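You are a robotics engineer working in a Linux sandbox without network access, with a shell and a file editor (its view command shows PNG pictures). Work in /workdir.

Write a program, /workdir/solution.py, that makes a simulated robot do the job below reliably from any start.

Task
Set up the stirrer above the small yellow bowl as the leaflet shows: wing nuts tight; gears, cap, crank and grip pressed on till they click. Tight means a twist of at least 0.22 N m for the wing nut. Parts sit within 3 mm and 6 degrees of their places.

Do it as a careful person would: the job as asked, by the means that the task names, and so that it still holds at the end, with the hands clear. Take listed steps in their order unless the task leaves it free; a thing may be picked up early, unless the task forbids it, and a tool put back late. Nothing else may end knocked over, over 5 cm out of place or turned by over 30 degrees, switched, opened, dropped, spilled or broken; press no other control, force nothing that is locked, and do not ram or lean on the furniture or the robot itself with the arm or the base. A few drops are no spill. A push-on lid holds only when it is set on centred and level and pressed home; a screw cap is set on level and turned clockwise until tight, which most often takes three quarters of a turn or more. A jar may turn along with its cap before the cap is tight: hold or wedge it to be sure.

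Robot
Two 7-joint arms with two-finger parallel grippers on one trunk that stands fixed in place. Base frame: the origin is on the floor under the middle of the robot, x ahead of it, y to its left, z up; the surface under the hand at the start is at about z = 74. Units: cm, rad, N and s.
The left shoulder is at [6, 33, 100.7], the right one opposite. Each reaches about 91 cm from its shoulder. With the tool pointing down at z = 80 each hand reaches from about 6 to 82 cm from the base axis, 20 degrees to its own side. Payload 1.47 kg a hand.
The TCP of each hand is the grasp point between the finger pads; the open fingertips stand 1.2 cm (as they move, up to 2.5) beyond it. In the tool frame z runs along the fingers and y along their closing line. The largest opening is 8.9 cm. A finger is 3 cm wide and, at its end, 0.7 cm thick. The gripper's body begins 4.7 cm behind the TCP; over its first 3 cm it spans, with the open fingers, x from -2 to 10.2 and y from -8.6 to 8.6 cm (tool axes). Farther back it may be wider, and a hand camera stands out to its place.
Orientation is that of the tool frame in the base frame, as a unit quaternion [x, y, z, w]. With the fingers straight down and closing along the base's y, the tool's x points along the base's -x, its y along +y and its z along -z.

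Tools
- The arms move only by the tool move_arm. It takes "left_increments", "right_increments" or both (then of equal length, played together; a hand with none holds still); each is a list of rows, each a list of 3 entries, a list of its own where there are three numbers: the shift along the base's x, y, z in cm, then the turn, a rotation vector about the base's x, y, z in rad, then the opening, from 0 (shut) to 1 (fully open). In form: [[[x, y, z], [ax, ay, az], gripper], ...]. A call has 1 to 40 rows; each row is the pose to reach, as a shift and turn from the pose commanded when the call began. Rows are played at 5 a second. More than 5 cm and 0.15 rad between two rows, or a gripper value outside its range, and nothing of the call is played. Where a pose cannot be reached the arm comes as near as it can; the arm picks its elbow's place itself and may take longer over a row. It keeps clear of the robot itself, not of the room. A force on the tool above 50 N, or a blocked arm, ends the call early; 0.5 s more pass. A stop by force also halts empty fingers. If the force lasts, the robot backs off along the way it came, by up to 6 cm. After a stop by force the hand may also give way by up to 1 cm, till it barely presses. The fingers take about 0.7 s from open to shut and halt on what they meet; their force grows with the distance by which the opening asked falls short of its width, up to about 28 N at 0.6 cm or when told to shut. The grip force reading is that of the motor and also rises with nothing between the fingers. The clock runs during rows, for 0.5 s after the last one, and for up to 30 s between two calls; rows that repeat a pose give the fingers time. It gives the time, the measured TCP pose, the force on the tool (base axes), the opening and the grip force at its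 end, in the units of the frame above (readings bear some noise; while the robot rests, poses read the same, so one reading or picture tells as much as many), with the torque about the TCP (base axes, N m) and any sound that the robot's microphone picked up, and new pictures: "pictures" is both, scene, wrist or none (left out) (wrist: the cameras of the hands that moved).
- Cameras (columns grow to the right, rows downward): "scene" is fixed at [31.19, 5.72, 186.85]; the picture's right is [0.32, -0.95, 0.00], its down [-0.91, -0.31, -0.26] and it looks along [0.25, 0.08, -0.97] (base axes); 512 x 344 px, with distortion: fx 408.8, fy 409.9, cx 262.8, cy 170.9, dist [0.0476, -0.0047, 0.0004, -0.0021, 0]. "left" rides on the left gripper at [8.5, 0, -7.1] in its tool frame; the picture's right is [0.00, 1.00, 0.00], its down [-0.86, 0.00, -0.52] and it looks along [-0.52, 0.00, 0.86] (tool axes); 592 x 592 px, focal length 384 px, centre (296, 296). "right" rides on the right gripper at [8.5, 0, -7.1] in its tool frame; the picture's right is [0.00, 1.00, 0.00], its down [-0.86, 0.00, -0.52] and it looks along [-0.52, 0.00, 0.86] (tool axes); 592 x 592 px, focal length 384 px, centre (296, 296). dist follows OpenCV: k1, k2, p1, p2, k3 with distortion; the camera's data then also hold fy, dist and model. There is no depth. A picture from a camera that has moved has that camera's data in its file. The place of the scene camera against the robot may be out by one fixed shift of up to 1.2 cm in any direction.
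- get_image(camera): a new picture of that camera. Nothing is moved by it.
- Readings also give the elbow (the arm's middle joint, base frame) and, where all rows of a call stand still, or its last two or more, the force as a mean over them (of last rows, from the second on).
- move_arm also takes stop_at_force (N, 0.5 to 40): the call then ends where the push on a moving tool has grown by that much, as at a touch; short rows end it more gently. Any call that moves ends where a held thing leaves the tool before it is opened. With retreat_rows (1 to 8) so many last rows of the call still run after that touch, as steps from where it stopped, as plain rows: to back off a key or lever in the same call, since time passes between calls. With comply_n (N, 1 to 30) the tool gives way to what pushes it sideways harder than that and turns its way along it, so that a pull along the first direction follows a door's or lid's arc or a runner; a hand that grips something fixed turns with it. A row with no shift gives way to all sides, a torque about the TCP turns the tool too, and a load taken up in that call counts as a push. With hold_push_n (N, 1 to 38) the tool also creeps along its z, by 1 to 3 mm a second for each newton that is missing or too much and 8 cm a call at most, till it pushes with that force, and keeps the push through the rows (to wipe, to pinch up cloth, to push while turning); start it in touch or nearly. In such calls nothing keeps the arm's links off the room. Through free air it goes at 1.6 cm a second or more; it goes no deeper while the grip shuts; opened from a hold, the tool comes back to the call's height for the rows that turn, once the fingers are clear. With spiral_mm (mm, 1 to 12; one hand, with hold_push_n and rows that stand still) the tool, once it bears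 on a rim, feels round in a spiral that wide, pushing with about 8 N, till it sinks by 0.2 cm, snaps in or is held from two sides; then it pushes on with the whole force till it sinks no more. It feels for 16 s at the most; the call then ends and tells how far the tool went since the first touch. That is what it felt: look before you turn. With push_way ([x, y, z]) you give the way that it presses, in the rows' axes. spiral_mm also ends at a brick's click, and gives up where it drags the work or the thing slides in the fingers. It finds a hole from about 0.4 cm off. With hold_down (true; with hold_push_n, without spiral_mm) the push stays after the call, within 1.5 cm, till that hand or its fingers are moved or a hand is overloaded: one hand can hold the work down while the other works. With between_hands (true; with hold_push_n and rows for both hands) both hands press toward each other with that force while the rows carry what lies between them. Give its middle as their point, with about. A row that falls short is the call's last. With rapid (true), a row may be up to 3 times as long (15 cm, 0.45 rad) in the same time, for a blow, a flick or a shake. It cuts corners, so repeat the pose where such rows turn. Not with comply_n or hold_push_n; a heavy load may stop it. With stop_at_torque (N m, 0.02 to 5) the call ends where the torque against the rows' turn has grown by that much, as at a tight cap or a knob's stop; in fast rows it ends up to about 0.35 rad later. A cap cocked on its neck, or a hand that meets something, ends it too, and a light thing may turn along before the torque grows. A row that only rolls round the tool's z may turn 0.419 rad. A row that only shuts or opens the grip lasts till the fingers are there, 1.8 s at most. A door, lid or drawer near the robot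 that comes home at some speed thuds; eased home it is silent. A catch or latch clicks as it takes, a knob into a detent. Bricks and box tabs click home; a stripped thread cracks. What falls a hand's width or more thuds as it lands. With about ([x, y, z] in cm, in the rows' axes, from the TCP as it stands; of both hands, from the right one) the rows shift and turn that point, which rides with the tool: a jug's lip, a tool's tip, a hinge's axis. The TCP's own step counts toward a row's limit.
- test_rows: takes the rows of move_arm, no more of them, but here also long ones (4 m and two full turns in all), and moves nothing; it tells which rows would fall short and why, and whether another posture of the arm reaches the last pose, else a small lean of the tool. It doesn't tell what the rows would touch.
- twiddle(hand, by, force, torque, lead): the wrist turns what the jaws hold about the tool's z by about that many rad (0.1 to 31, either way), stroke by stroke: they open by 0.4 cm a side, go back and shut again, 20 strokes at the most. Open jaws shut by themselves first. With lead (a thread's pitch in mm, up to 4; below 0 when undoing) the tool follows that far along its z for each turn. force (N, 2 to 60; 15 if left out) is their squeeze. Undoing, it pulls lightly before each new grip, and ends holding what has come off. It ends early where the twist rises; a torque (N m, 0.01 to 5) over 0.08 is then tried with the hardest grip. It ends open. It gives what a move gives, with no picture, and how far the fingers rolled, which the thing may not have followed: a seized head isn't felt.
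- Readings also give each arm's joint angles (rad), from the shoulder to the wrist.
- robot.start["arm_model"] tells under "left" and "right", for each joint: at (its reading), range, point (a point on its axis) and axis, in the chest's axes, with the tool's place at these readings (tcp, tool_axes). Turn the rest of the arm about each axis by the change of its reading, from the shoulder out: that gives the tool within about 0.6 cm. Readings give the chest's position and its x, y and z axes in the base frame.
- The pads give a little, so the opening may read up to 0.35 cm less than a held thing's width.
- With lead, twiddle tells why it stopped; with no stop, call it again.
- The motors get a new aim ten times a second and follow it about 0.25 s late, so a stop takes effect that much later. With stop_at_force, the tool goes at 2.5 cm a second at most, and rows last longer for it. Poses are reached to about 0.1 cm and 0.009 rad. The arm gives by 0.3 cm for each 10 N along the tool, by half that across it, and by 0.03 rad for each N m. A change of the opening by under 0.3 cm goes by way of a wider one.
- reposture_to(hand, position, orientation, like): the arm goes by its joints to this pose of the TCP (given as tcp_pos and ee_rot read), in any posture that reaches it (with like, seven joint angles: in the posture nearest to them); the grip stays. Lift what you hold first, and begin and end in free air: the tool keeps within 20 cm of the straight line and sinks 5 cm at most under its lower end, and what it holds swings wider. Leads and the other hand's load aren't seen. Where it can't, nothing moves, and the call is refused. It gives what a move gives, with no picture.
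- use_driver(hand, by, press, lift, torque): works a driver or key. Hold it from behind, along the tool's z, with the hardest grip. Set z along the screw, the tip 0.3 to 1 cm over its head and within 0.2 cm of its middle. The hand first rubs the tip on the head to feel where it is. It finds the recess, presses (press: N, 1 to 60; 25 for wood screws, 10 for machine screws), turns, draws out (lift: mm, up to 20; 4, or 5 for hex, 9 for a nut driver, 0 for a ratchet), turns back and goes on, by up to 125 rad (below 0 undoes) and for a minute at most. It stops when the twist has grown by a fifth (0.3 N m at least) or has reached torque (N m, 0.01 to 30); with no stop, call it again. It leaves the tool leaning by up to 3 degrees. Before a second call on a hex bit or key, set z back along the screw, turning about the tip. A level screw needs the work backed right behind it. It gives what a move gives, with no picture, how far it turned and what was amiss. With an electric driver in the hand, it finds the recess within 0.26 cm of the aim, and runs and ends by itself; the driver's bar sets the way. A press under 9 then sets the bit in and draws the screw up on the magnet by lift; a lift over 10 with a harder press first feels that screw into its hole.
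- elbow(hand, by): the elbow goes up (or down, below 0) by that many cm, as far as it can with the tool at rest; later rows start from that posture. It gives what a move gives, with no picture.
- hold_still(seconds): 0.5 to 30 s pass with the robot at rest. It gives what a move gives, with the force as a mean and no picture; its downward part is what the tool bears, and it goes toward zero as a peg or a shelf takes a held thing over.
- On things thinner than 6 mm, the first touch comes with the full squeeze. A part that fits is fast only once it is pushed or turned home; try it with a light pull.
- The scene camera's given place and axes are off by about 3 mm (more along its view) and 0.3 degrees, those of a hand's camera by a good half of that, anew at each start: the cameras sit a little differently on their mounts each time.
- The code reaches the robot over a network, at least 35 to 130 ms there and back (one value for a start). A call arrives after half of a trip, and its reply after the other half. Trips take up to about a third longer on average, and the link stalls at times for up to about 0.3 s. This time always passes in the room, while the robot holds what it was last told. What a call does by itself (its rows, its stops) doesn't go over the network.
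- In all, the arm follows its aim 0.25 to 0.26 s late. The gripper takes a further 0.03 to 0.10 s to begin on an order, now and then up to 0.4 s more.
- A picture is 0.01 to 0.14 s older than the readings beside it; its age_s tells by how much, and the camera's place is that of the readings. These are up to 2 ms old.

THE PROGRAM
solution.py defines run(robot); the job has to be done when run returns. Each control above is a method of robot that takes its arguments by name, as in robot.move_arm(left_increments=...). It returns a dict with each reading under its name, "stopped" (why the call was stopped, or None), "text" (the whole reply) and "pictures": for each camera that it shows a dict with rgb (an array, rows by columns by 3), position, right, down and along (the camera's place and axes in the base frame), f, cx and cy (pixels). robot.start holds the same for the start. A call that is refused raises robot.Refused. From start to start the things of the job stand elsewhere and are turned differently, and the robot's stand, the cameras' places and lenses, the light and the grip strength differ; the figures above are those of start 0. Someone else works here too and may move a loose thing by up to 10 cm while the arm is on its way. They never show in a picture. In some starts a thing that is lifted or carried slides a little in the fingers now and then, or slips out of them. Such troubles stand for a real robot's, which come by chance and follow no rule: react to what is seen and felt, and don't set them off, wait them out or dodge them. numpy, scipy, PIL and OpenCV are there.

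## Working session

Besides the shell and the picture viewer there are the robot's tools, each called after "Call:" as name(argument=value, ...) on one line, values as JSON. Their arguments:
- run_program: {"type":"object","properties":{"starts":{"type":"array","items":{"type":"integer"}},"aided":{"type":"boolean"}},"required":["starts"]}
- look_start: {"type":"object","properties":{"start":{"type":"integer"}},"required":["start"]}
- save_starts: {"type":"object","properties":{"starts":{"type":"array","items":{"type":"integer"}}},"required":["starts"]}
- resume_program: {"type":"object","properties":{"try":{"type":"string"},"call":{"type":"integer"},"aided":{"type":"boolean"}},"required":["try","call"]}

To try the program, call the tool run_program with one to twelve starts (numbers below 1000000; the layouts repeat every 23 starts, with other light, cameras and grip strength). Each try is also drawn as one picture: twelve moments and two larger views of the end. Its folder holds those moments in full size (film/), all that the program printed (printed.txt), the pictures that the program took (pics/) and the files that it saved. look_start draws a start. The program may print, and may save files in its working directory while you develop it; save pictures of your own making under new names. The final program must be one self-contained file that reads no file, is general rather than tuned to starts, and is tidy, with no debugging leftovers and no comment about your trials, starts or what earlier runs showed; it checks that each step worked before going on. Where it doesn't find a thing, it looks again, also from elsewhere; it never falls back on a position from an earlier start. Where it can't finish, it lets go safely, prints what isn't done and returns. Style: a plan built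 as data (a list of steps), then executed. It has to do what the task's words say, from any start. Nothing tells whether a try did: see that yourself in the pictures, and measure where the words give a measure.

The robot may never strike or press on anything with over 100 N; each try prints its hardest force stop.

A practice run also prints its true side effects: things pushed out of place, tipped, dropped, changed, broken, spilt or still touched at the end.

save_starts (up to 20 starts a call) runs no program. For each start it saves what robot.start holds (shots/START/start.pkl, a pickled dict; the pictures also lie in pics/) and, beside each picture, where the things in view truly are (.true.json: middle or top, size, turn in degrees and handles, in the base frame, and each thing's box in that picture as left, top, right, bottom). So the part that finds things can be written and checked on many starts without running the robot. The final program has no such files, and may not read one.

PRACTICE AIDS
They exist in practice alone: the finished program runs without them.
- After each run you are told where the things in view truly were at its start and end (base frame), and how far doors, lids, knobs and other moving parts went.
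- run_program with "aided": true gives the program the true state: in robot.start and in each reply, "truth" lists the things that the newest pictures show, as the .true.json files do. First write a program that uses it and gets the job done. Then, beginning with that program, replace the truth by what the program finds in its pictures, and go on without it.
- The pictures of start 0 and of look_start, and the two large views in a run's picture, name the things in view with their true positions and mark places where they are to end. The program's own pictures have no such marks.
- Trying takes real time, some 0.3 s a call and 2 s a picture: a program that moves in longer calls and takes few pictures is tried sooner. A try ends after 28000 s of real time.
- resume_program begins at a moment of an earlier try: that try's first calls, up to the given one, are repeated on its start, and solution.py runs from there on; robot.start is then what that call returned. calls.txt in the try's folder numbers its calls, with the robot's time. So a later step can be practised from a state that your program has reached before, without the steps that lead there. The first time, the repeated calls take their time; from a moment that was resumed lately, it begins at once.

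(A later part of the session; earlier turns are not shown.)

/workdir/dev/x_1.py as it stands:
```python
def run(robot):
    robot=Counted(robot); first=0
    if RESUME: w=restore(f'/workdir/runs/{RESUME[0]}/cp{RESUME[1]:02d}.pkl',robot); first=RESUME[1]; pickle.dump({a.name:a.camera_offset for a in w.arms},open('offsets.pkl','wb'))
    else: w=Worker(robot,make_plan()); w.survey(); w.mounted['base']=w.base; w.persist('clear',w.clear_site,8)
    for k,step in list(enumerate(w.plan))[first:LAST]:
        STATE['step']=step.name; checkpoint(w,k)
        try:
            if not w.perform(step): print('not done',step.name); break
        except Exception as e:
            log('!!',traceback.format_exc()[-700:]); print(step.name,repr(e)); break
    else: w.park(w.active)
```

View /workdir/pics/a.png

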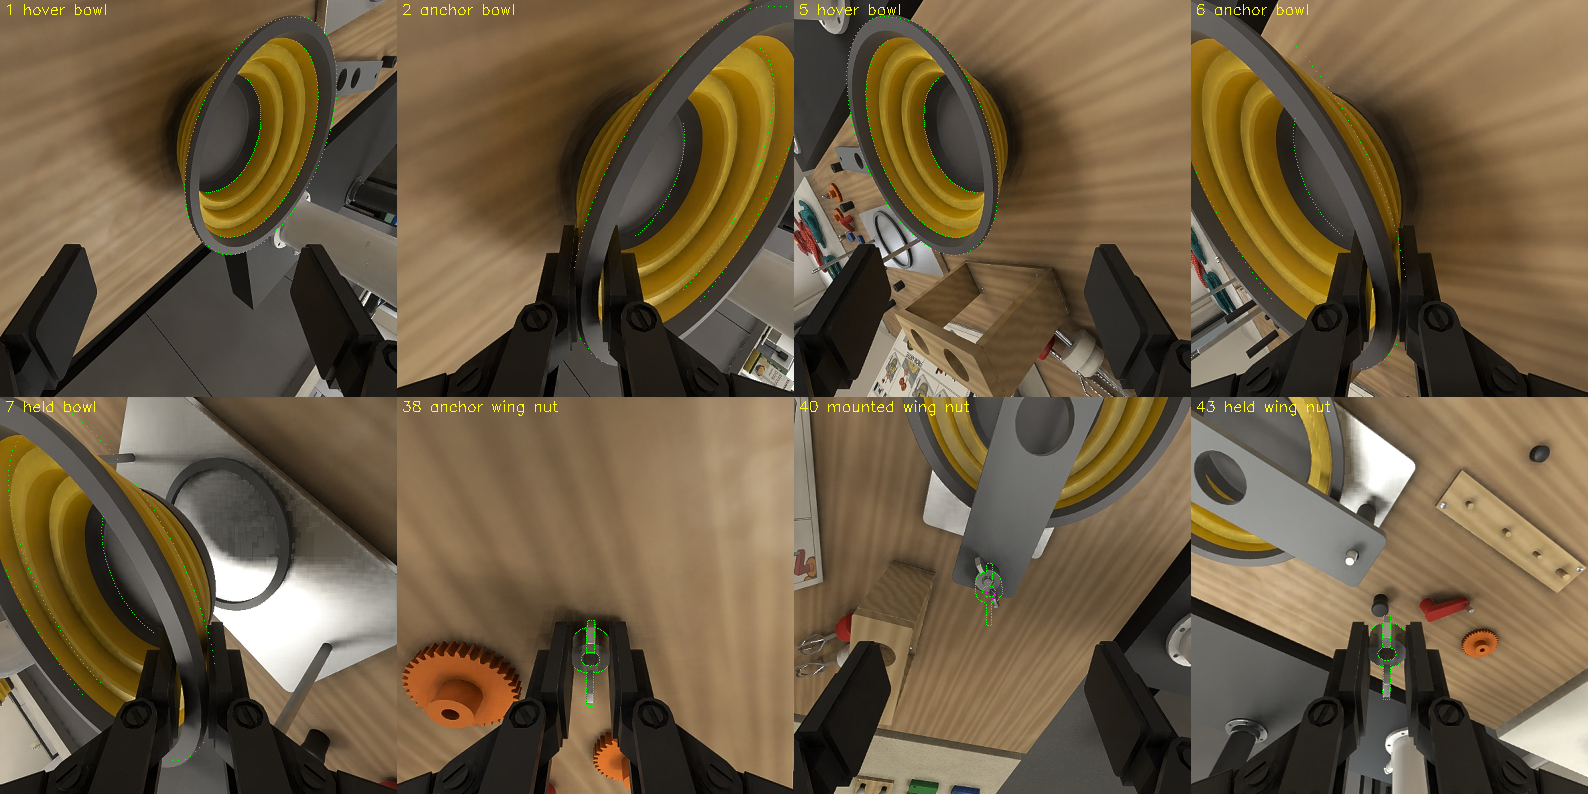

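```bash
cd /workdir; ls; wc -l src/*.py dev/*.py; cat dev/build.sh
```

```text
dev
pics
runs
shots
solution.py
src
src_old1
src_old2
start0
    12 src/00_head.py
   125 src/10_geometry.py
   190 src/20_shapes.py
   395 src/30_sight.py
   162 src/40_arm.py
   227 src/50_room.py
   170 src/60_grasps.py
   470 src/70_work.py
    22 src/80_plan.py
    78 dev/base.py
    21 dev/camtools.py
    24 dev/col.py
     4 dev/ed.py
    42 dev/kin.py
    23 dev/lib0.py
    31 dev/lib1.py
     7 dev/load.py
    15 dev/m1.py
    31 dev/m1b.py
    21 dev/m2.py
    24 dev/m3.py
    19 dev/m4.py
    41 dev/m5.py
    10 dev/m6.py
    16 dev/m7.py
    12 dev/m8.py
    15 dev/map.py
    14 dev/ortho.py
    12 dev/show.py
    14 dev/t_bias.py
    34 dev/t_det.py
    11 dev/t_grp.py
     4 dev/t_pin.py
    20 dev/t_pin2.py
    49 dev/t_plan.py
     9 dev/t_tab.py
     8 dev/truth.py
     3 dev/v1.py
    12 dev/v2.py
     8 dev/v3.py
    14 dev/v4.py
    11 dev/x_1.py
    26 dev/x_survey.py
    71 dev/x_trace.py
  2527 total
#!/bin/bash
# build.sh [run step [last]] : dev build
cd /workdir; { cat src/*.py; if [ -n "$1" ] && [ "$1" != - ]; then echo "RESUME=('$1',$2)"; else echo "RESUME=None"; fi; echo "LAST=${3:-99}"; cat dev/x_trace.py dev/x_1.py; } > solution.py
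python -m pyflakes solution.py 2>/dev/null | head; python -c "import ast;ast.parse(open('/workdir/solution.py').read())"
```

```bash
cd /workdir; cat src/00_head.py src/10_geometry.py src/20_shapes.py
```

```text
"""Sets up the bowl stirrer as its leaflet shows."""

import functools
import itertools
import math
from dataclasses import dataclass, field

import cv2
import numpy as np
from scipy.spatial import ConvexHull, cKDTree
from scipy.spatial.transform import Rotation

# ---------------------------------------------------------------- geometry

X, Y, Z = np.eye(3)
TABLE = 74.0


def unit(vector):
    return np.asarray(vector, float) / np.linalg.norm(vector)


def frame(position=(0, 0, 0), rotation=np.eye(3)):
    pose = np.eye(4)
    pose[:3, :3], pose[:3, 3] = rotation, position
    return pose


def shift(x=0.0, y=0.0, z=0.0):
    return frame((x, y, z))


def turn(vector):
    return frame(rotation=Rotation.from_rotvec(vector).as_matrix())


def inverse(pose):
    return frame(-pose[:3, :3].T @ pose[:3, 3], pose[:3, :3].T)


def apply(pose, points):
    return np.asarray(points) @ pose[:3, :3].T + pose[:3, 3]


def rotation_vector(pose):
    return Rotation.from_matrix(pose[:3, :3]).as_rotvec()


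def difference(new, old):
    """Shift and turn, in the base's axes, that lead from one pose to another."""
    return np.r_[new[:3, 3] - old[:3, 3], rotation_vector(new[:3, :3] @ old[:3, :3].T)]


def moved(pose, step):
    """The pose after a shift and a turn about its own origin, in the base's axes."""
    return frame(pose[:3, 3] + step[:3], turn(step[3:])[:3, :3] @ pose[:3, :3])


def yaw_of(pose):
    return math.atan2(pose[1, 0], pose[0, 0])


def wrap(angle, period=2 * np.pi):
    return (angle + period / 2) % period - period / 2


def circle(radius, z, x=0.0, y=0.0):
    angles = np.linspace(0, 2 * np.pi, 24 if radius < 2 else 60, endpoint=False)
    radius *= 1 + angles[1] ** 2 / 12
    return np.c_[x + radius * np.cos(angles), y + radius * np.sin(angles), np.full_like(angles, z)]


def rounded(x0, x1, half, corner, z):
    """Outline of a rectangle with round corners."""
    angles = np.linspace(0, np.pi / 2, 4)
    centres = [(x1 - corner, half - corner), (x0 + corner, half - corner),
               (x0 + corner, corner - half), (x1 - corner, corner - half)]
    return np.array([(x + corner * np.cos(a + k * np.pi / 2), y + corner * np.sin(a + k * np.pi / 2), z)
                     for k, (x, y) in enumerate(centres) for a in angles])


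def corners(xs, ys, zs):
    return np.array(list(itertools.product(xs, ys, zs)), float)


class Solid:
    """The convex hull of some points."""

    def __init__(self, *groups):
        points = np.vstack(groups)
        hull = ConvexHull(points)
        self.points = points[hull.vertices]
        self.faces = points[hull.simplices]
        self.planes = np.unique(hull.equations.round(5), axis=0)
        self.centre = (points.min(0) + points.max(0)) / 2
        self.radius = np.linalg.norm(points - self.centre, axis=1).max()

    def distance(self, points):
        return (points @ self.planes[:, :3].T + self.planes[:, 3]).max(-1)

    def hides(self, eye, points, margin):
        """Which of the points cannot be seen from the eye."""
        rays = points - eye
        nearest = np.clip(rays @ (self.centre - eye) / (rays ** 2).sum(1), 0, 1)[:, None] * rays + eye
        hidden = np.linalg.norm(nearest - self.centre, axis=1) < self.radius + margin
        if hidden.any():
            outside = self.planes[:, :3] @ eye + self.planes[:, 3] - margin
            rate = rays[hidden] @ self.planes[:, :3].T + 1e-9
            when = -outside / rate
            enter = np.where(rate < 0, when, 0).max(1)
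            hidden[hidden] = enter < np.minimum(np.where(rate > 0, when, 1).min(1), 1)
        return hidden

    def surface(self, spacing):
        """Points spread over the surface."""
        points = []
        for a, b, c in self.faces:
            n = int(max(np.linalg.norm([b - a, c - a, c - b], axis=1)) / spacing) + 1
            i, j = np.nonzero(np.add.outer(np.arange(n + 1), np.arange(n + 1)) <= n)
            points.append(a + np.outer(i / n, b - a) + np.outer(j / n, c - a))
        points = np.vstack(points)
        return points[np.unique((points / spacing).round(), axis=0, return_index=True)[1]]


def lathe(*profile, x=0.0):
    """A solid of revolution from pairs of radius and height."""
    return Solid(*[circle(radius, z, x) for radius, z in profile])


def slab(x0, x1, half, corner, z0, z1):
    return Solid(rounded(x0, x1, half, corner, z0), rounded(x0, x1, half, corner, z1))


def box(xs, ys, zs):
    return Solid(corners(xs, ys, zs))


# ---------------------------------------------------------------- the things

@dataclass(eq=False)
class Hold:
    """A line on a thing along which the pads can close on it: z runs up the line and y across it."""

    pose: np.ndarray
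    length: float
    width: float
    cost: float = 0.0


def holds(low, high, width, x=0.0, turns=(0,), cost=0.0):
    return [Hold(shift(x, 0, low) @ turn(Z * angle), high - low, width, cost) for angle in turns]


@dataclass(eq=False)
class Shape:
    """A kind of thing, in its own frame; z is up once it is in its place."""

    name: str
    solids: list                                # convex pieces; the first `painted` bear the colour
    rims: list = field(default_factory=list)    # edges of holes in faces that look along z
    colour: str = ""
    painted: int = 9
    rests: tuple = ((0, 0),)                    # pitch and roll of the ways in which it may lie
    period: float = 0.0                         # the least turn about z that shows; 0 if it is round
    count: int = 1
    wires: list = field(default_factory=list)   # pieces that take up room but are seen through
    holds: list = field(default_factory=list)
    mouth: np.ndarray = None                    # the opening through which its rims are seen, if it is hollow
    flip: np.ndarray = None                     # the move that turns it over, if it looks the same then
    tips: "Shape" = None                        # the ends of the pins on which it takes other parts

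    def cloud(self):
        return np.vstack([solid.surface(0.5 if solid.radius < 6 else 0.9) for solid in self.solids + self.wires])

    def points(self):
        return np.vstack([solid.points for solid in self.solids + self.wires])

    def heart(self):
        """The middle of the coloured pieces."""
        points = np.vstack([solid.points for solid in self.solids[:self.painted]])
        return (points.min(0) + points.max(0)) / 2


@dataclass(eq=False)
class Thing:
    shape: Shape
    pose: np.ndarray
    carrier: "Thing" = None                     # what it has been mounted on
    needed: float = 0.5                         # the match at which a picture counts as showing it

    @property
    def heart(self):
        return apply(self.pose, self.shape.heart)

    @property
    def cloud(self):
        return apply(self.pose, self.shape.cloud)


def joined(things):
    """Some things as one, in the frame of the first."""
    shape = Shape("whole", [], period=2 * np.pi)
    for thing in things:
        pose = inverse(things[0].pose) @ thing.pose
        shape.solids += [Solid(apply(pose, solid.points)) for solid in thing.shape.solids]
        shape.wires += [Solid(apply(pose, solid.points)) for solid in thing.shape.wires]
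        shape.rims += [apply(pose, rim) for rim in thing.shape.rims if thing.shape.mouth is None]
    return Thing(shape, things[0].pose)


QUARTER = np.pi / 2
PLATE_TOP, ROD_TOP, ROD_SPREAD, BEATER_SPREAD, CRANK_THROW = 1.4, 15.4, 12.8, 2.8, 5.0


def pin(low, top, x=0.0):
    return lathe((0.39, low), (0.39, top - 0.1), (0.29, top), x=x)


def tips(top, *xs):
    return Shape("tips", [pin(top - 1.45, top, x) for x in xs], [circle(0.29, top, x) for x in xs])


def turned_over(height):
    return shift(z=height) @ turn(X * np.pi)


def tube(name, length, grips):
    return Shape(name, [lathe((1.08, 0), (1.08, length))], [circle(0.46, length)], "black",
                 rests=((0, 0), (QUARTER, 0)), count=2, holds=grips, flip=turned_over(length))


def beater(colour, top):
    solids = [lathe((1.98, 0), (1.98, 1.5)), lathe((1.3, -1.5), (1.59, -1.2), (1.59, 0)),
              pin(1.5, top), lathe((0.25, -5.6), (0.25, -1.5))]
    cage = lathe((0.3, -11.1), (1.3, -10.1), (1.3, -7), (0.25, -5.6))
    grips = (holds(1.75, top, 0.78) + holds(0.25, 1.5, 3.96, cost=0.3) + holds(-0.8, 1.5, 3.96, cost=0.2)
             + holds(-5.2, -1.7, 0.55, cost=0.8))
    return Shape(colour + " beater", solids, [], colour, 2, ((1.48, 0), (0, 0)), wires=[cage], holds=grips,
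                 tips=tips(top, 0))


def wing(side):
    points = [(0.7, 0.25), (1.5, 0.3), (2.1, 1.35), (2.05, 2.15), (1.35, 2.2), (0.7, 1.25)]
    return Solid([(side * x, y, z) for x, z in points for y in (-0.16, 0.16)])


BASE = Shape("base", [slab(-14.92, 14.92, 7.43, 0.75, 0, PLATE_TOP)]
             + [pin(PLATE_TOP, ROD_TOP, x) for x in (-ROD_SPREAD, ROD_SPREAD)],
             [circle(6.85, 1.8), circle(5.98, 1.8)], period=np.pi, tips=tips(ROD_TOP, -ROD_SPREAD, ROD_SPREAD))
RACK = Shape("rack", [box((-8.2, 8.2), (-2.8, 2.8), zs) for zs in ((11.3, 12.5), (0, 0.5))]
             + [box(xs, (-2.8, 2.8), (0.5, 11.3)) for xs in ((-8.2, -7.2), (7.2, 8.2))],
             [circle(1.73, 12.5, x) for x in (-3.7, 3.7)], period=np.pi)
STRIP = Shape("peg strip", [box((-11, 11), (-2.4, 2.4), (0, 0.8))], period=np.pi,
              wires=[box((-9, 9), (-0.5, 0.5), (0.8, 3.0))])
LEAFLET = Shape("leaflet", [box((0, 19), (-21, 21), (0, 0.4)),
                            Solid(corners((0, 0.5), (-21, 21), (0.5,)), corners((15, 15.5), (-21, 21), (26.6,)))],
                period=2 * np.pi)
BOWL = Shape("bowl", [lathe((9.98, 7.5), (9.98, 8.2))], [circle(8.81, 6.95), circle(6.03, 1.83)],
             wires=[lathe((5.6, 0), (6.2, 1.8), (9.1, 7), (9.1, 7.5))], mouth=circle(8.7, 8.2),
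             holds=[Hold(shift(0, 9.4, 7.85) @ turn(-X * 0.72) @ shift(z=-3.1) @ turn(Z * angle), 3.4, 1.25)
                    for angle in (0, np.pi)])
BOWL.cloud = np.vstack([circle(radius, z) for radius, z in (
    (2, 0.3), (4, 0.3), (5.6, 0), (6.1, 1.8), (6.8, 3.1), (7.5, 4.4), (8.2, 5.7), (8.9, 7), (8.9, 8.2), (10, 7.5), (10, 8.2))])
BRIDGE = Shape("bridge", [slab(-14.47, 14.47, 2.58, 0.57, 0, 1.2)],
               [circle(radius, 1.2, side * x) for radius, x in ((1.67, BEATER_SPREAD), (0.48, ROD_SPREAD))
                for side in (1, -1)], period=np.pi,
               holds=[holds(0.2, 1.2, 5.16, x, cost=0.05 * abs(x))[0] for x in (0, 5.5, -5.5, 8.5, -8.5)])
PILLAR = tube("pillar", 8.15, holds(6.5, 8.15, 2.16) + holds(3.5, 8.15, 2.16, cost=0.1))
SPACER = tube("spacer", 2.2, holds(0.35, 2.2, 2.16))
CLAMP = Shape("rim clamp", [slab(-1.35, 4.01, 1.29, 0.47, 0, 1)], [circle(0.47, 1)], "blue",
              rests=((0, 0), (0, QUARTER)), period=2 * np.pi, count=2, flip=turned_over(1),
              holds=holds(0.22, 1, 2.58, 0.5) + holds(0.22, 1, 2.58, 0.5, (np.pi,), 0.1)
              + holds(0.22, 1, 5.36, 1.33, (QUARTER, -QUARTER), 0.3))
NUT = Shape("wing nut", [lathe((0.89, 0), (0.89, 1.2)), wing(1), wing(-1)], [circle(0.42, 1.2)], "grey",
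            period=np.pi, count=2, holds=holds(0.3, 1.2, 1.78))
WHITE, RED = beater("white", 4.5), beater("red", 5.4)
GEAR = Shape("gear", [lathe((2.63, 0), (2.63, 0.82)), lathe((1.09, 0.82), (1.09, 2))], [circle(0.42, 2)], "orange",
             count=2, holds=holds(1.0, 2, 2.18))
CAP = Shape("cap", [lathe((0.78, 0), (0.78, 1.2), (0.58, 1.38))], [], "black", rests=((0, 0), (QUARTER, 0)),
            holds=holds(0.25, 1.2, 1.56))
GRIP = Shape("grip", [lathe((1.08, 0), (1.08, 1.6)), lathe((1.08, 1.6), (1.23, 1.95), (1.23, 2.63), (0.98, 2.93))],
             [], "black", rests=((0, 0), (1.5, 0)), holds=holds(0.9, 2.63, 2.46))
CRANK = Shape("crank", [lathe((1.09, 0), (1.09, 1.87)),
                        Solid(*[rounded(x, x + 0.9, half, 0.4, z) for x, half in ((-1.07, 1.03), (4.8, 0.73))
                                for z in (1.87, 2.8)]),
                        pin(2.8, 4.25, CRANK_THROW)], [], "red", 2,
              ((0.36, 0.15), (0.36, -0.15), (0, QUARTER), (0, -QUARTER)), 2 * np.pi,
              holds=holds(0.3, 1.87, 2.18) + holds(0.3, 1.87, 2.18, 0, (np.pi,), 0.1)
              + holds(0.2, 2.8, 6.78, 2.31, (QUARTER, -QUARTER), 0.8),
              tips=tips(4.25, CRANK_THROW))
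POST = Shape("arm's foot", [lathe((7, 0), (7, 34))])
LOOSE = (GEAR, CLAMP, CRANK, RED, WHITE, PILLAR, GRIP, SPACER, CAP, NUT)

MOUNT = frame((8.5, 0, -7.12), np.array([[0, -0.856, -0.517], [1, 0, 0], [0, -0.517, 0.856]]))
FULL_WIDTH = 8.88
FINGER_EDGES = np.array([[(1.11, 4.45, 1.09), (-1.09, 4.45, 1.08)], [(-1.51, 4.45, 0.62), (-1.51, 4.45, -2.39)],
                         [(1.59, 5.12, 0.7), (1.59, 5.12, -0.56)], [(1.49, 4.75, 1.04), (1.49, 5.14, 1.04)],
                         [(1.18, 5.52, -0.62), (1.18, 5.53, -2.69)]])


def tip_reach(width):
    """How far the fingertips stand beyond the TCP at an opening."""
    return float(np.interp(width, [0, 2.7, 4.0, 5.3, 7.1, 8.9], [2.48, 2.52, 2.42, 2.26, 1.88, 1.22]))


@functools.lru_cache(maxsize=None)
def finger_solids(width):
    tip, half = tip_reach(width), width / 2
    knuckle = corners((-1.3, 1.3), np.array([-2, 0]) + 5.75 + 0.33 * width, np.array([-1.3, 0.9]) + tip - 7.7)
    pivot = corners((-1.5, 1.5), (half + 0.3, half + 1.75), (tip - 4.9, tip - 3.5))
    parts = [corners((-1.5, 1.5), (half, half + 0.7), (tip - 1.4, tip)),
             corners((-1.5, 1.5), (half, half + 1.35), (tip - 4.2, tip - 1.3)),
             np.vstack([pivot, knuckle]),
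             np.vstack([pivot, corners((-1.5, 1.5), (1.0, 2.6), (-6, -4.7))])]
    return [Solid(points * (1, side, 1)) for points in parts for side in (1, -1)]


HAND_BODY = [Solid(corners((-2.1, 2.1), (-4.6, 4.6), (-4.7,)), corners((-3.1, 3.1), (-5.4, 5.4), (-7,)),
                   corners((-4, 4), (-5.4, 5.4), (-16,))),
             box((-6, -3), (-1.8, 1.8), (-12.8, -8.4)),
             Solid(corners((7.3, 10.6), (-1.6, 1.6), (-9.6, -6.2)), corners((3,), (-1, 1), (-13.2, -11))),
             lathe((4.7, -15), (4.7, -31))]
```

```bash
cd /workdir; cat src/30_sight.py
```

```text
# ---------------------------------------------------------------- sight

class View:
    """One picture of a hand's camera."""

    def __init__(self, picture, arm):
        self.arm, self.width = arm, round(arm.width, 1)
        self.rgb = np.asarray(picture["rgb"], np.float32)
        self.focal, self.middle = picture["f"], np.array([picture["cx"], picture["cy"]]) - 0.5
        axes = Rotation.from_matrix(np.array([picture[k] for k in ("right", "down", "along")]).T)
        self.given = frame(picture["position"] - arm.camera_offset, axes.as_matrix())
        self.tool = self.given @ inverse(MOUNT)

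    @property
    def pose(self):
        return self.given @ self.arm.camera_error

    def project(self, points):
        local = apply(inverse(self.pose), points)
        return local[..., :2] / np.maximum(local[..., 2:], 0.5) * self.focal + self.middle

    def on_level(self, pixels, height):
        """Where the rays through some pixels meet a level plane."""
        flat = (np.asarray(pixels, float) - self.middle) / self.focal
        rays = np.concatenate([flat, np.ones_like(flat[..., :1])], -1) @ self.pose[:3, :3].T
        return self.pose[:3, 3] + rays * (height - self.pose[2, 3]) / np.minimum(rays[..., 2:], -1e-3)

    def sample(self, image, pixels):
        pixels = np.asarray(pixels, np.float32)
        return cv2.remap(image, pixels[..., 0], pixels[..., 1], cv2.INTER_LINEAR, borderMode=cv2.BORDER_REPLICATE)

    def hulls(self, pose, solids):
        return [cv2.convexHull((16 * self.project(apply(pose, solid.points))).astype(np.int32)) for solid in solids]

    def cover(self, pose, solids, grow=0):
        """The pixels that some solids cover."""
        mask = np.zeros(self.rgb.shape[:2], np.uint8)
        for hull in self.hulls(pose, solids):
            cv2.fillConvexPoly(mask, hull, 1, shift=4)
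        return cv2.dilate(mask, np.ones((2 * grow + 1,) * 2, np.uint8))

    def unblocked(self):
        """The pixels that the hand leaves free."""
        mask = 1 - self.cover(self.tool, finger_solids(self.width), 5)
        mask[-22:] = 0
        return mask

    def colours(self):
        """Masks of the colours, judged against the table's wood."""
        logs = np.log(cv2.GaussianBlur(self.rgb, (0, 0), 0.7) + 4)
        red, blue, light = logs[..., 0] - logs[..., 1], logs[..., 2] - logs[..., 1], logs[..., 1]
        wood = (red > 0.12) & (red < 0.4) & (blue < -0.2) & (blue > -0.55) & (light > 3.8)
        if wood.mean() > 0.15:
            self.arm.tint = np.median(red[wood]), np.median(blue[wood])
        red, blue = red - self.arm.tint[0], blue - self.arm.tint[1]
        light = light - (np.median(light[wood]) if wood.mean() > 0.03 else np.log(self.rgb.mean()))
        masks = {"black": (red < 0.02) & (red > -0.3) & ((light < -0.3) & (blue > 0.15) | (light < -0.75)),
                 "grey": (red < -0.07) & (red > -0.3) & (blue > 0.11) & (light > -0.6),
                 "white": (red < -0.05) & (red > -0.3) & (blue > 0.07) & (light > -0.25),
                 "blue": (red < -0.3) & (blue > 0.45),
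                 "orange": (red > 0.2) & (blue < -0.07) & (light > -1.2) & (blue < 0.3 - 0.6 * red),
                 "red": (red > 0.36) & (blue > -0.15),
                 "wood": (np.abs(red) < 0.1) & (np.abs(blue) < 0.11) & (light > -0.6)}
        return {name: mask.astype(np.uint8) & self.unblocked for name, mask in masks.items()}

    def glitter(self):
        """How strong the fine contrast is, as on thin bright metal, from 0 to 1."""
        light = np.log(self.rgb.mean(-1) + 20)
        detail = np.abs(cv2.GaussianBlur(light, (0, 0), 0.8) - cv2.medianBlur(cv2.medianBlur(light, 5), 5))
        return np.clip(cv2.GaussianBlur(detail, (0, 0), 2) / 0.08, 0, 1) * self.unblocked

    def shows(self, points, others=(), margin=0.12):
        """Which points lie in the picture and behind neither the fingers nor other things."""
        pixels = self.project(points)
        seen = ((pixels > 6) & (pixels < np.array(self.rgb.shape[1::-1]) - 7)).all(-1)
        blockers = [(self.tool, finger_solids(self.width))] + [(t.pose, t.shape.solids + t.shape.wires) for t in others]
        for pose, solids in blockers:
            back = inverse(pose)
            eye, local = apply(back, self.pose[:3, 3]), apply(back, points)
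            for solid in solids:
                seen &= ~solid.hides(eye, local, margin)
        return seen


def outline(thing, view, others=()):
    """Points along the visible edges of a thing, and the outward directions there in the picture."""
    eye = apply(inverse(thing.pose), view.pose[:3, 3])
    loops = [(solid.points, solid) for solid in thing.shape.solids]
    loops += [(rim, None) for rim in thing.shape.rims if eye[2] > rim[0, 2] + 0.25 * np.linalg.norm(eye - rim[0])]
    points, normals = [], []
    for loop, own in loops:
        pixels = view.project(apply(thing.pose, loop))
        order = cv2.convexHull(pixels.astype(np.float32), returnPoints=False).ravel()
        order = np.r_[order, order[0]]
        sides = np.diff(pixels[order], axis=0)
        ends = np.r_[0, np.cumsum(np.linalg.norm(sides, axis=1) + 1e-9)]
        along = np.arange(0.5, ends[-1], max(2.5, ends[-1] / 150))
        side = np.searchsorted(ends, along) - 1
        share = ((along - ends[side]) / np.diff(ends)[side])[:, None]
        local = loop[order[side]] * (1 - share) + loop[order[side + 1]] * share
        free = np.ones(len(local), bool)
        if thing.shape.mouth is not None and not own:
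            radius, _, height = thing.shape.mouth[0]
            crossing = local + (eye - local) * (height - local[:, 2:]) / (eye[2] - local[:, 2:])
            free = np.linalg.norm(crossing[:, :2], axis=1) < radius
        else:
            for solid in thing.shape.solids + thing.shape.wires:
                if solid is not own:
                    free &= ~solid.hides(eye, local, 0.02 if own else -0.03)
        points.append(local[free])
        normals.append((sides[side, ::-1] * (1, -1) / np.diff(ends)[side, None])[free])
    points, normals = apply(thing.pose, np.vstack(points)), np.vstack(normals)
    seen = view.shows(points, [other for other in others if other is not thing])
    return points[seen], normals[seen]


def edge_offsets(view, pixels, normals, reach):
    """How far along each normal the clearest edge lies, and how clear it is (0 to 1)."""
    steps = np.arange(-reach - 1, reach + 1.01, 0.5)
    line = pixels[:, None] + normals[:, None] * steps[:, None]
    across = normals[:, None, ::-1] * (0.8, -0.8)
    profile = sum(view.sample(view.rgb, line + k * across) for k in (-1, 0, 1)) / 3
    level = (profile[:, 2:] + profile[:, :-2]).mean(-1) / 2
    strength = np.linalg.norm(profile[:, 2:] - profile[:, :-2], axis=-1) / np.sqrt(level.mean(1, keepdims=True) + 20)
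    peaks = (strength[:, 1:-1] >= strength[:, 2:]) & (strength[:, 1:-1] >= strength[:, :-2])
    liking = peaks * strength[:, 1:-1] / (1 + (steps[2:-2] / reach) ** 2)
    rows, best = np.arange(len(pixels)), liking.argmax(1) + 1
    low, top, high = (strength[rows, best + k] for k in (-1, 0, 1))
    offsets = steps[best + 1] + 0.25 * np.clip((high - low) / (2 * top - low - high + 1e-6), -1, 1)
    return offsets, np.clip(top - 0.4, 0, 1.5) / 1.5 * peaks[rows, best - 1]


def finger_outline(view):
    """Points along the straight edges of the wide open fingers, and their normals in the picture."""
    points, normals = [], []
    for edge, side in itertools.product(FINGER_EDGES, (1, -1)):
        ends = apply(view.tool, edge * (1, side, 1))
        line = np.linspace(*ends, 3 + int(2 * np.linalg.norm(edge[1] - edge[0])))
        points.append(line)
        normals += [unit(np.diff(view.project(ends), axis=0)[0])[::-1] * (1, -1)] * len(line)
    return np.vstack(points), np.array(normals)


def edge_equations(points, normals, view, reach):
    """How far edges are missed, the weights of that, and its slopes by a point's place and the camera's pose."""
    if len(points) < 6:
        return np.zeros(0), np.zeros(0), np.zeros((0, 3)), np.zeros((0, 6))
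    offsets, clarity = edge_offsets(view, view.project(points), normals, reach)
    local = apply(inverse(view.pose), points)
    slope = np.c_[normals, -(normals * local[:, :2]).sum(1) / local[:, 2]] * view.focal / local[:, 2:]
    weights = clarity / (1 + (offsets / (0.4 * reach)) ** 2) ** 2
    return offsets, weights, slope @ view.pose[:3, :3].T, -np.c_[slope, np.cross(local, slope)]


def stiffness(spreads, axes=np.eye(3), lever=np.zeros(3)):
    """The weight of a prior on a pose, from its spreads (cm and rad) along and about axes through a point."""
    local = np.kron(np.eye(2), axes.T) @ np.block([[np.eye(3), np.cross(lever, np.eye(3))], [np.zeros((3, 3)), np.eye(3)]])
    return local.T @ np.diag(1 / np.square(spreads)) @ local


FLAT = stiffness((3, 3, 0.01, 0.002, 0.002, 0.5))
PROPPED = stiffness((3, 3, 0.5, 0.15, 0.15, 0.5))
CAMERA = stiffness((0.15, 0.15, 0.15, 0.003, 0.003, 0.003))


def lying_prior(thing):
    return PROPPED if thing.shape in (RED, WHITE, CRANK) else FLAT


def fit(things, views, others=(), reaches=(5, 4, 3, 2, 2), priors=None, arms=()):
    """Moves things, and the cameras of the given arms on their mounts, till the edges in the views agree."""
    priors = [lying_prior(thing) for thing in things] if priors is None else priors
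    origins = [thing.pose for thing in things]
    size = 6 * (len(things) + len(arms))
    for reach in reaches:
        matrix, vector = np.zeros((size, size)), np.zeros(size)
        drifts = [difference(thing.pose, origin) for thing, origin in zip(things, origins)]
        drifts += [difference(arm.camera_error, np.eye(4)) for arm in arms]
        for k, (prior, drift) in enumerate(zip(priors + [CAMERA] * len(arms), drifts)):
            matrix[6 * k:6 * k + 6, 6 * k:6 * k + 6], vector[6 * k:6 * k + 6] = prior, -prior @ drift
        for view in views:
            mount = 6 * (len(things) + arms.index(view.arm)) + np.arange(6) if view.arm in arms else None
            terms = []
            for k, thing in enumerate(things):
                points, normals = outline(thing, view, others)
                offsets, weights, by_place, by_camera = edge_equations(points, normals, view, reach)
                slopes = np.c_[by_place, np.cross(points[:len(offsets)] - thing.pose[:3, 3], by_place)]
                terms.append((6 * k + np.arange(6), slopes, offsets, weights) if mount is None else
                             (np.r_[6 * k + np.arange(6), mount], np.c_[slopes, by_camera], offsets, weights))
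            if mount is not None and view.width > FULL_WIDTH - 0.1:
                offsets, weights, _, by_camera = edge_equations(*finger_outline(view), view, reach)
                terms.append((mount, by_camera, offsets, 0.5 * weights))
            for columns, slopes, offsets, weights in terms:
                matrix[np.ix_(columns, columns)] += slopes.T @ (slopes * weights[:, None])
                vector[columns] += slopes.T @ (weights * offsets)
        steps = np.linalg.solve(matrix, vector).reshape(-1, 6)
        for thing, step in zip(things, steps):
            thing.pose = moved(thing.pose, step)
        for arm, step in zip(arms, steps[len(things):]):
            arm.camera_error = moved(arm.camera_error, step)


def edge_match(things, views, others=()):
    """The share of the outlines of some things that the views bear out."""
    weights = np.concatenate([[]] + [edge_equations(*outline(thing, view, others), view, 3)[1]
                                     for thing in things for view in views])
    return weights.sum() / (len(weights) + 10)


def silhouette(thing, view):
    """A window of the picture round a thing's coloured pieces, and the pixels in it that they cover."""
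    hulls = view.hulls(thing.pose, thing.shape.solids[:thing.shape.painted])
    pixels, size = np.vstack(hulls)[:, 0] // 16, np.array(view.unblocked.shape[::-1])
    low = np.clip(pixels.min(0) - 8, 0, size - 1)
    high = np.clip(pixels.max(0) + 9, low + 1, size)
    window = np.s_[low[1]:high[1], low[0]:high[0]]
    inside = np.zeros((high - low)[::-1], np.uint8)
    for hull in hulls:
        cv2.fillConvexPoly(inside, (hull - 16 * low).astype(np.int32), 1, shift=4)
    return window, inside & view.unblocked[window]


def colour_match(thing, view):
    """How well a thing's silhouette and its colour's patch cover each other."""
    window, inside = silhouette(thing, view)
    patch = view.colours[thing.shape.colour][window] & cv2.dilate(inside, np.ones((11, 11), np.uint8))
    return np.count_nonzero(inside & patch) / (np.count_nonzero(inside | patch) + 5)


def likeness(thing, view):
    """A coarse match: the colour, and for a beater the glitter of its wires."""
    merit = colour_match(thing, view)
    if thing.shape.colour and thing.shape.wires:
        line = np.outer(np.r_[-10.5:-2:0.4, 2:4.5:0.4], Z)
        merit *= 0.5 + 0.6 * view.sample(view.glitter, view.project(apply(thing.pose, line))[None]).mean()
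    return merit


def settle(thing, views):
    """Shifts and tips a thing that may lie propped up for as long as its coarse match grows."""
    best = sum(likeness(thing, view) for view in views)
    across = np.cross(Z, thing.pose[:3, 2] + 0.1 * thing.pose[:3, 0])
    ways = np.vstack([np.eye(6)[:3], np.r_[0, 0, 0, 0.15 * Z], np.r_[0, 0, 0, 0.15 * unit(across)]])
    for size in (0.6, 0.6, 0.3, 0.3, 0.15):
        for way, sign in itertools.product(ways if len(views) > 1 else ways[[0, 1, 3]], (1, -1)):
            trial = Thing(thing.shape, moved(thing.pose, sign * size * way))
            merit = sum(likeness(trial, view) for view in views)
            if merit > best + 0.002 and apply(trial.pose, thing.shape.points)[:, 2].min() > TABLE - 0.3:
                best, thing.pose = merit, trial.pose


def showing(thing, views, others=()):
    """The views in which the middle of a thing is not hidden."""
    others = [other for other in others if other is not thing]
    return [view for view in views if view.shows(thing.heart[None], others)[0]]


def match(thing, views, others=()):
    """How sure it is that a thing is where it is thought to be, from 0 to 1."""
    edges = edge_match([thing], views, others)
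    if not thing.shape.colour:
        return edges
    patches = sorted(colour_match(thing, view) for view in views)
    return math.sqrt(edges * np.mean(patches[len(patches) // 3:])) if patches else 0.0


def resting(shape, rest, yaw, xy=(0, 0), level=TABLE):
    """The pose of a thing that lies in one of its ways, with its middle over a point."""
    pose = turn(Z * yaw) @ turn(Y * rest[0]) @ turn(X * rest[1])
    pose[:2, 3] = xy - apply(pose, shape.heart)[:2]
    pose[2, 3] = level - apply(pose, shape.points)[:, 2].min()
    return pose


def find_large(shape, views, middle, span, others=(), yaws=None):
    """Finds a large thing within a span about a point by the level edges on its first solid."""
    scale, top = 3, shape.solids[0].points[:, 2].max()
    half = int(np.abs(shape.solids[0].points[:, :2]).max() * 1.45 * scale)
    xs, ys = (c + np.arange(-s * scale - half, s * scale + half + 1) / scale for c, s in zip(middle, span))
    grid = np.stack([*np.meshgrid(xs, ys), np.full((len(ys), len(xs)), TABLE + top)], -1)
    edges, count = 0, 0.5
    for view in views:
        pixels = view.project(grid)
        free = np.pad(view.unblocked[2:-2, 2:-2], 2)
        for other in others:
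            free &= 1 - view.cover(other.pose, other.shape.solids + other.shape.wires, 3)
        seen = view.sample(free, pixels)[..., None]
        flat = np.log(view.sample(cv2.GaussianBlur(view.rgb, (0, 0), 1), pixels) + 20)
        gx, gy = (cv2.Sobel(flat, -1, *order) / 8 for order in ((1, 0), (0, 1)))
        tensor = np.dstack([(gx * gx - gy * gy).sum(-1), 2 * (gx * gy).sum(-1)])
        edges = edges + seen * tensor / (np.linalg.norm(tensor, axis=-1, keepdims=True) + 0.008)
        count = count + seen
    edges = cv2.GaussianBlur((edges / count).astype(np.float32), (0, 0), 0.8)
    points, normals = [], []
    for loop in [shape.solids[0].points] + [rim for rim in shape.rims if abs(rim[0, 2] - top) < 0.6]:
        loop = cv2.convexHull(loop[:, :2].astype(np.float32))[:, 0]
        for a, b in zip(loop, np.roll(loop, -1, 0)):
            line = np.linspace(a, b, int(np.linalg.norm(b - a) * scale) + 1, endpoint=False)
            points += list(line)
            normals += [math.atan2(*(b - a)[::-1]) + QUARTER] * len(line)
    found = []
    for yaw in np.arange(0, shape.period + 0.01, 0.04) if yaws is None else yaws:
        column, row = (np.array(points) @ turn(Z * yaw)[:2, :2].T * scale + half).round().astype(int).T
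        template = np.zeros((2 * half + 1, 2 * half + 1, 2), np.float32)
        template[row, column] = np.c_[np.cos(2 * (np.array(normals) + yaw)), np.sin(2 * (np.array(normals) + yaw))]
        _, best, _, (column, row) = cv2.minMaxLoc(cv2.matchTemplate(edges, template, cv2.TM_CCORR))
        found.append((best, xs[column + half], ys[row + half], yaw))
    _, x, y, yaw = max(found)
    thing = Thing(shape, shift(x, y, TABLE) @ turn(Z * yaw))
    fit([thing], views, others, (8, 6, 4, 3, 2))
    return thing


def guesses(shapes, view, others, allowed):
    """Things that would explain the patches of their colour in a view, each with its merit."""
    mask = view.colours[shapes[0].colour].copy()
    if shapes[0].colour in ("grey", "white"):
        for other in others:
            if other.shape in (BASE, BRIDGE, LEAFLET):
                mask &= 1 - view.cover(other.pose, other.shape.solids, 2)
    mask = cv2.morphologyEx(mask, cv2.MORPH_CLOSE, np.ones((3, 3), np.uint8))
    if shapes[0] is not NUT:
        mask = cv2.morphologyEx(mask, cv2.MORPH_OPEN, np.ones((5, 5), np.uint8))
    _, _, stats, centres = cv2.connectedComponentsWithStats(mask)
    for area, centre in zip(stats[1:, cv2.CC_STAT_AREA], centres[1:]):
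        spot = view.on_level(centre, TABLE + 1)
        size = area * (np.linalg.norm(spot - view.pose[:3, 3]) / view.focal) ** 2
        if not 0.6 < size < 45 or not allowed(spot):
            continue
        for shape in shapes:
            for rest in shape.rests:
                period = shape.period if rest == (0, 0) else 2 * np.pi
                yaws = np.arange(0, period + 0.01, 0.09 if shape.wires else 0.26)
                things = [centred(Thing(shape, resting(shape, rest, yaw)), view, centre) for yaw in yaws]
                merits = [likeness(thing, view) for thing in things]
                yield max(merits), things[int(np.argmax(merits))]


def centred(thing, view, pixel):
    """Shifts a thing on its level till the middle of its silhouette falls on a pixel."""
    height = thing.heart[2]
    spot = view.on_level(pixel, height)
    thing.pose = frame(spot - thing.heart) @ thing.pose
    (rows, columns), inside = silhouette(thing, view)
    if inside.any():
        middle = np.mean(np.nonzero(inside), axis=1)[::-1] + (columns.start, rows.start)
        thing.pose = frame(spot - view.on_level(middle, height)) @ thing.pose
    return thing


def reversed_thing(thing):
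    """The thing turned end for end about its middle."""
    return Thing(thing.shape, frame(thing.heart) @ turn(Z * np.pi) @ frame(-thing.heart) @ thing.pose)


def find_small(wanted, views, others, allowed):
    """Finds as many things of each shape as the wanted list names, as far as the views show them."""
    candidates = []
    for colour in {shape.colour for shape in wanted}:
        shapes = [shape for shape in LOOSE if shape.colour == colour]
        tried = []
        for merit, thing in sorted((guess for view in views for guess in guesses(shapes, view, others, allowed)),
                                   key=lambda guess: -guess[0]):
            start, axis = thing.heart, thing.pose[:3, 2]
            if merit < (0.2 if thing.shape is NUT else 0.4) or sum(
                    shape is thing.shape and np.linalg.norm(start - heart) < 0.8 and axis @ was > 0.95
                    for shape, heart, was in tried) >= 2:
                continue
            tried.append((thing.shape, start, axis))
            seen = showing(thing, views, others)
            if lying_prior(thing) is PROPPED:
                settle(thing, seen)
            two_ended = thing.shape is CLAMP or axis[2] < 0.5 and thing.shape in (CAP, GRIP)
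            for variant in [thing, reversed_thing(thing)] if two_ended else [thing]:
                fit([variant], seen, others, (7, 5, 3, 2))
                candidates.append((match(variant, seen, others) * len(seen) / (len(seen) + 0.2), variant))
    found, taken, missing = [], [t for t in others if t.shape in LOOSE], list(wanted)
    for merit, thing in sorted(candidates, key=lambda candidate: -candidate[0]):
        if merit > 0.3 and not any(overlap(thing, other) for other in taken):
            taken.append(thing)
            if thing.shape in missing:
                missing.remove(thing.shape)
                found.append(thing)
    return found


def overlap(one, other):
    """Whether the middle of either thing lies within the other."""
    return any(solid.distance(apply(inverse(a.pose), b.heart)) < 0.4
               for a, b in ((one, other), (other, one)) for solid in a.shape.solids + a.shape.wires)
```

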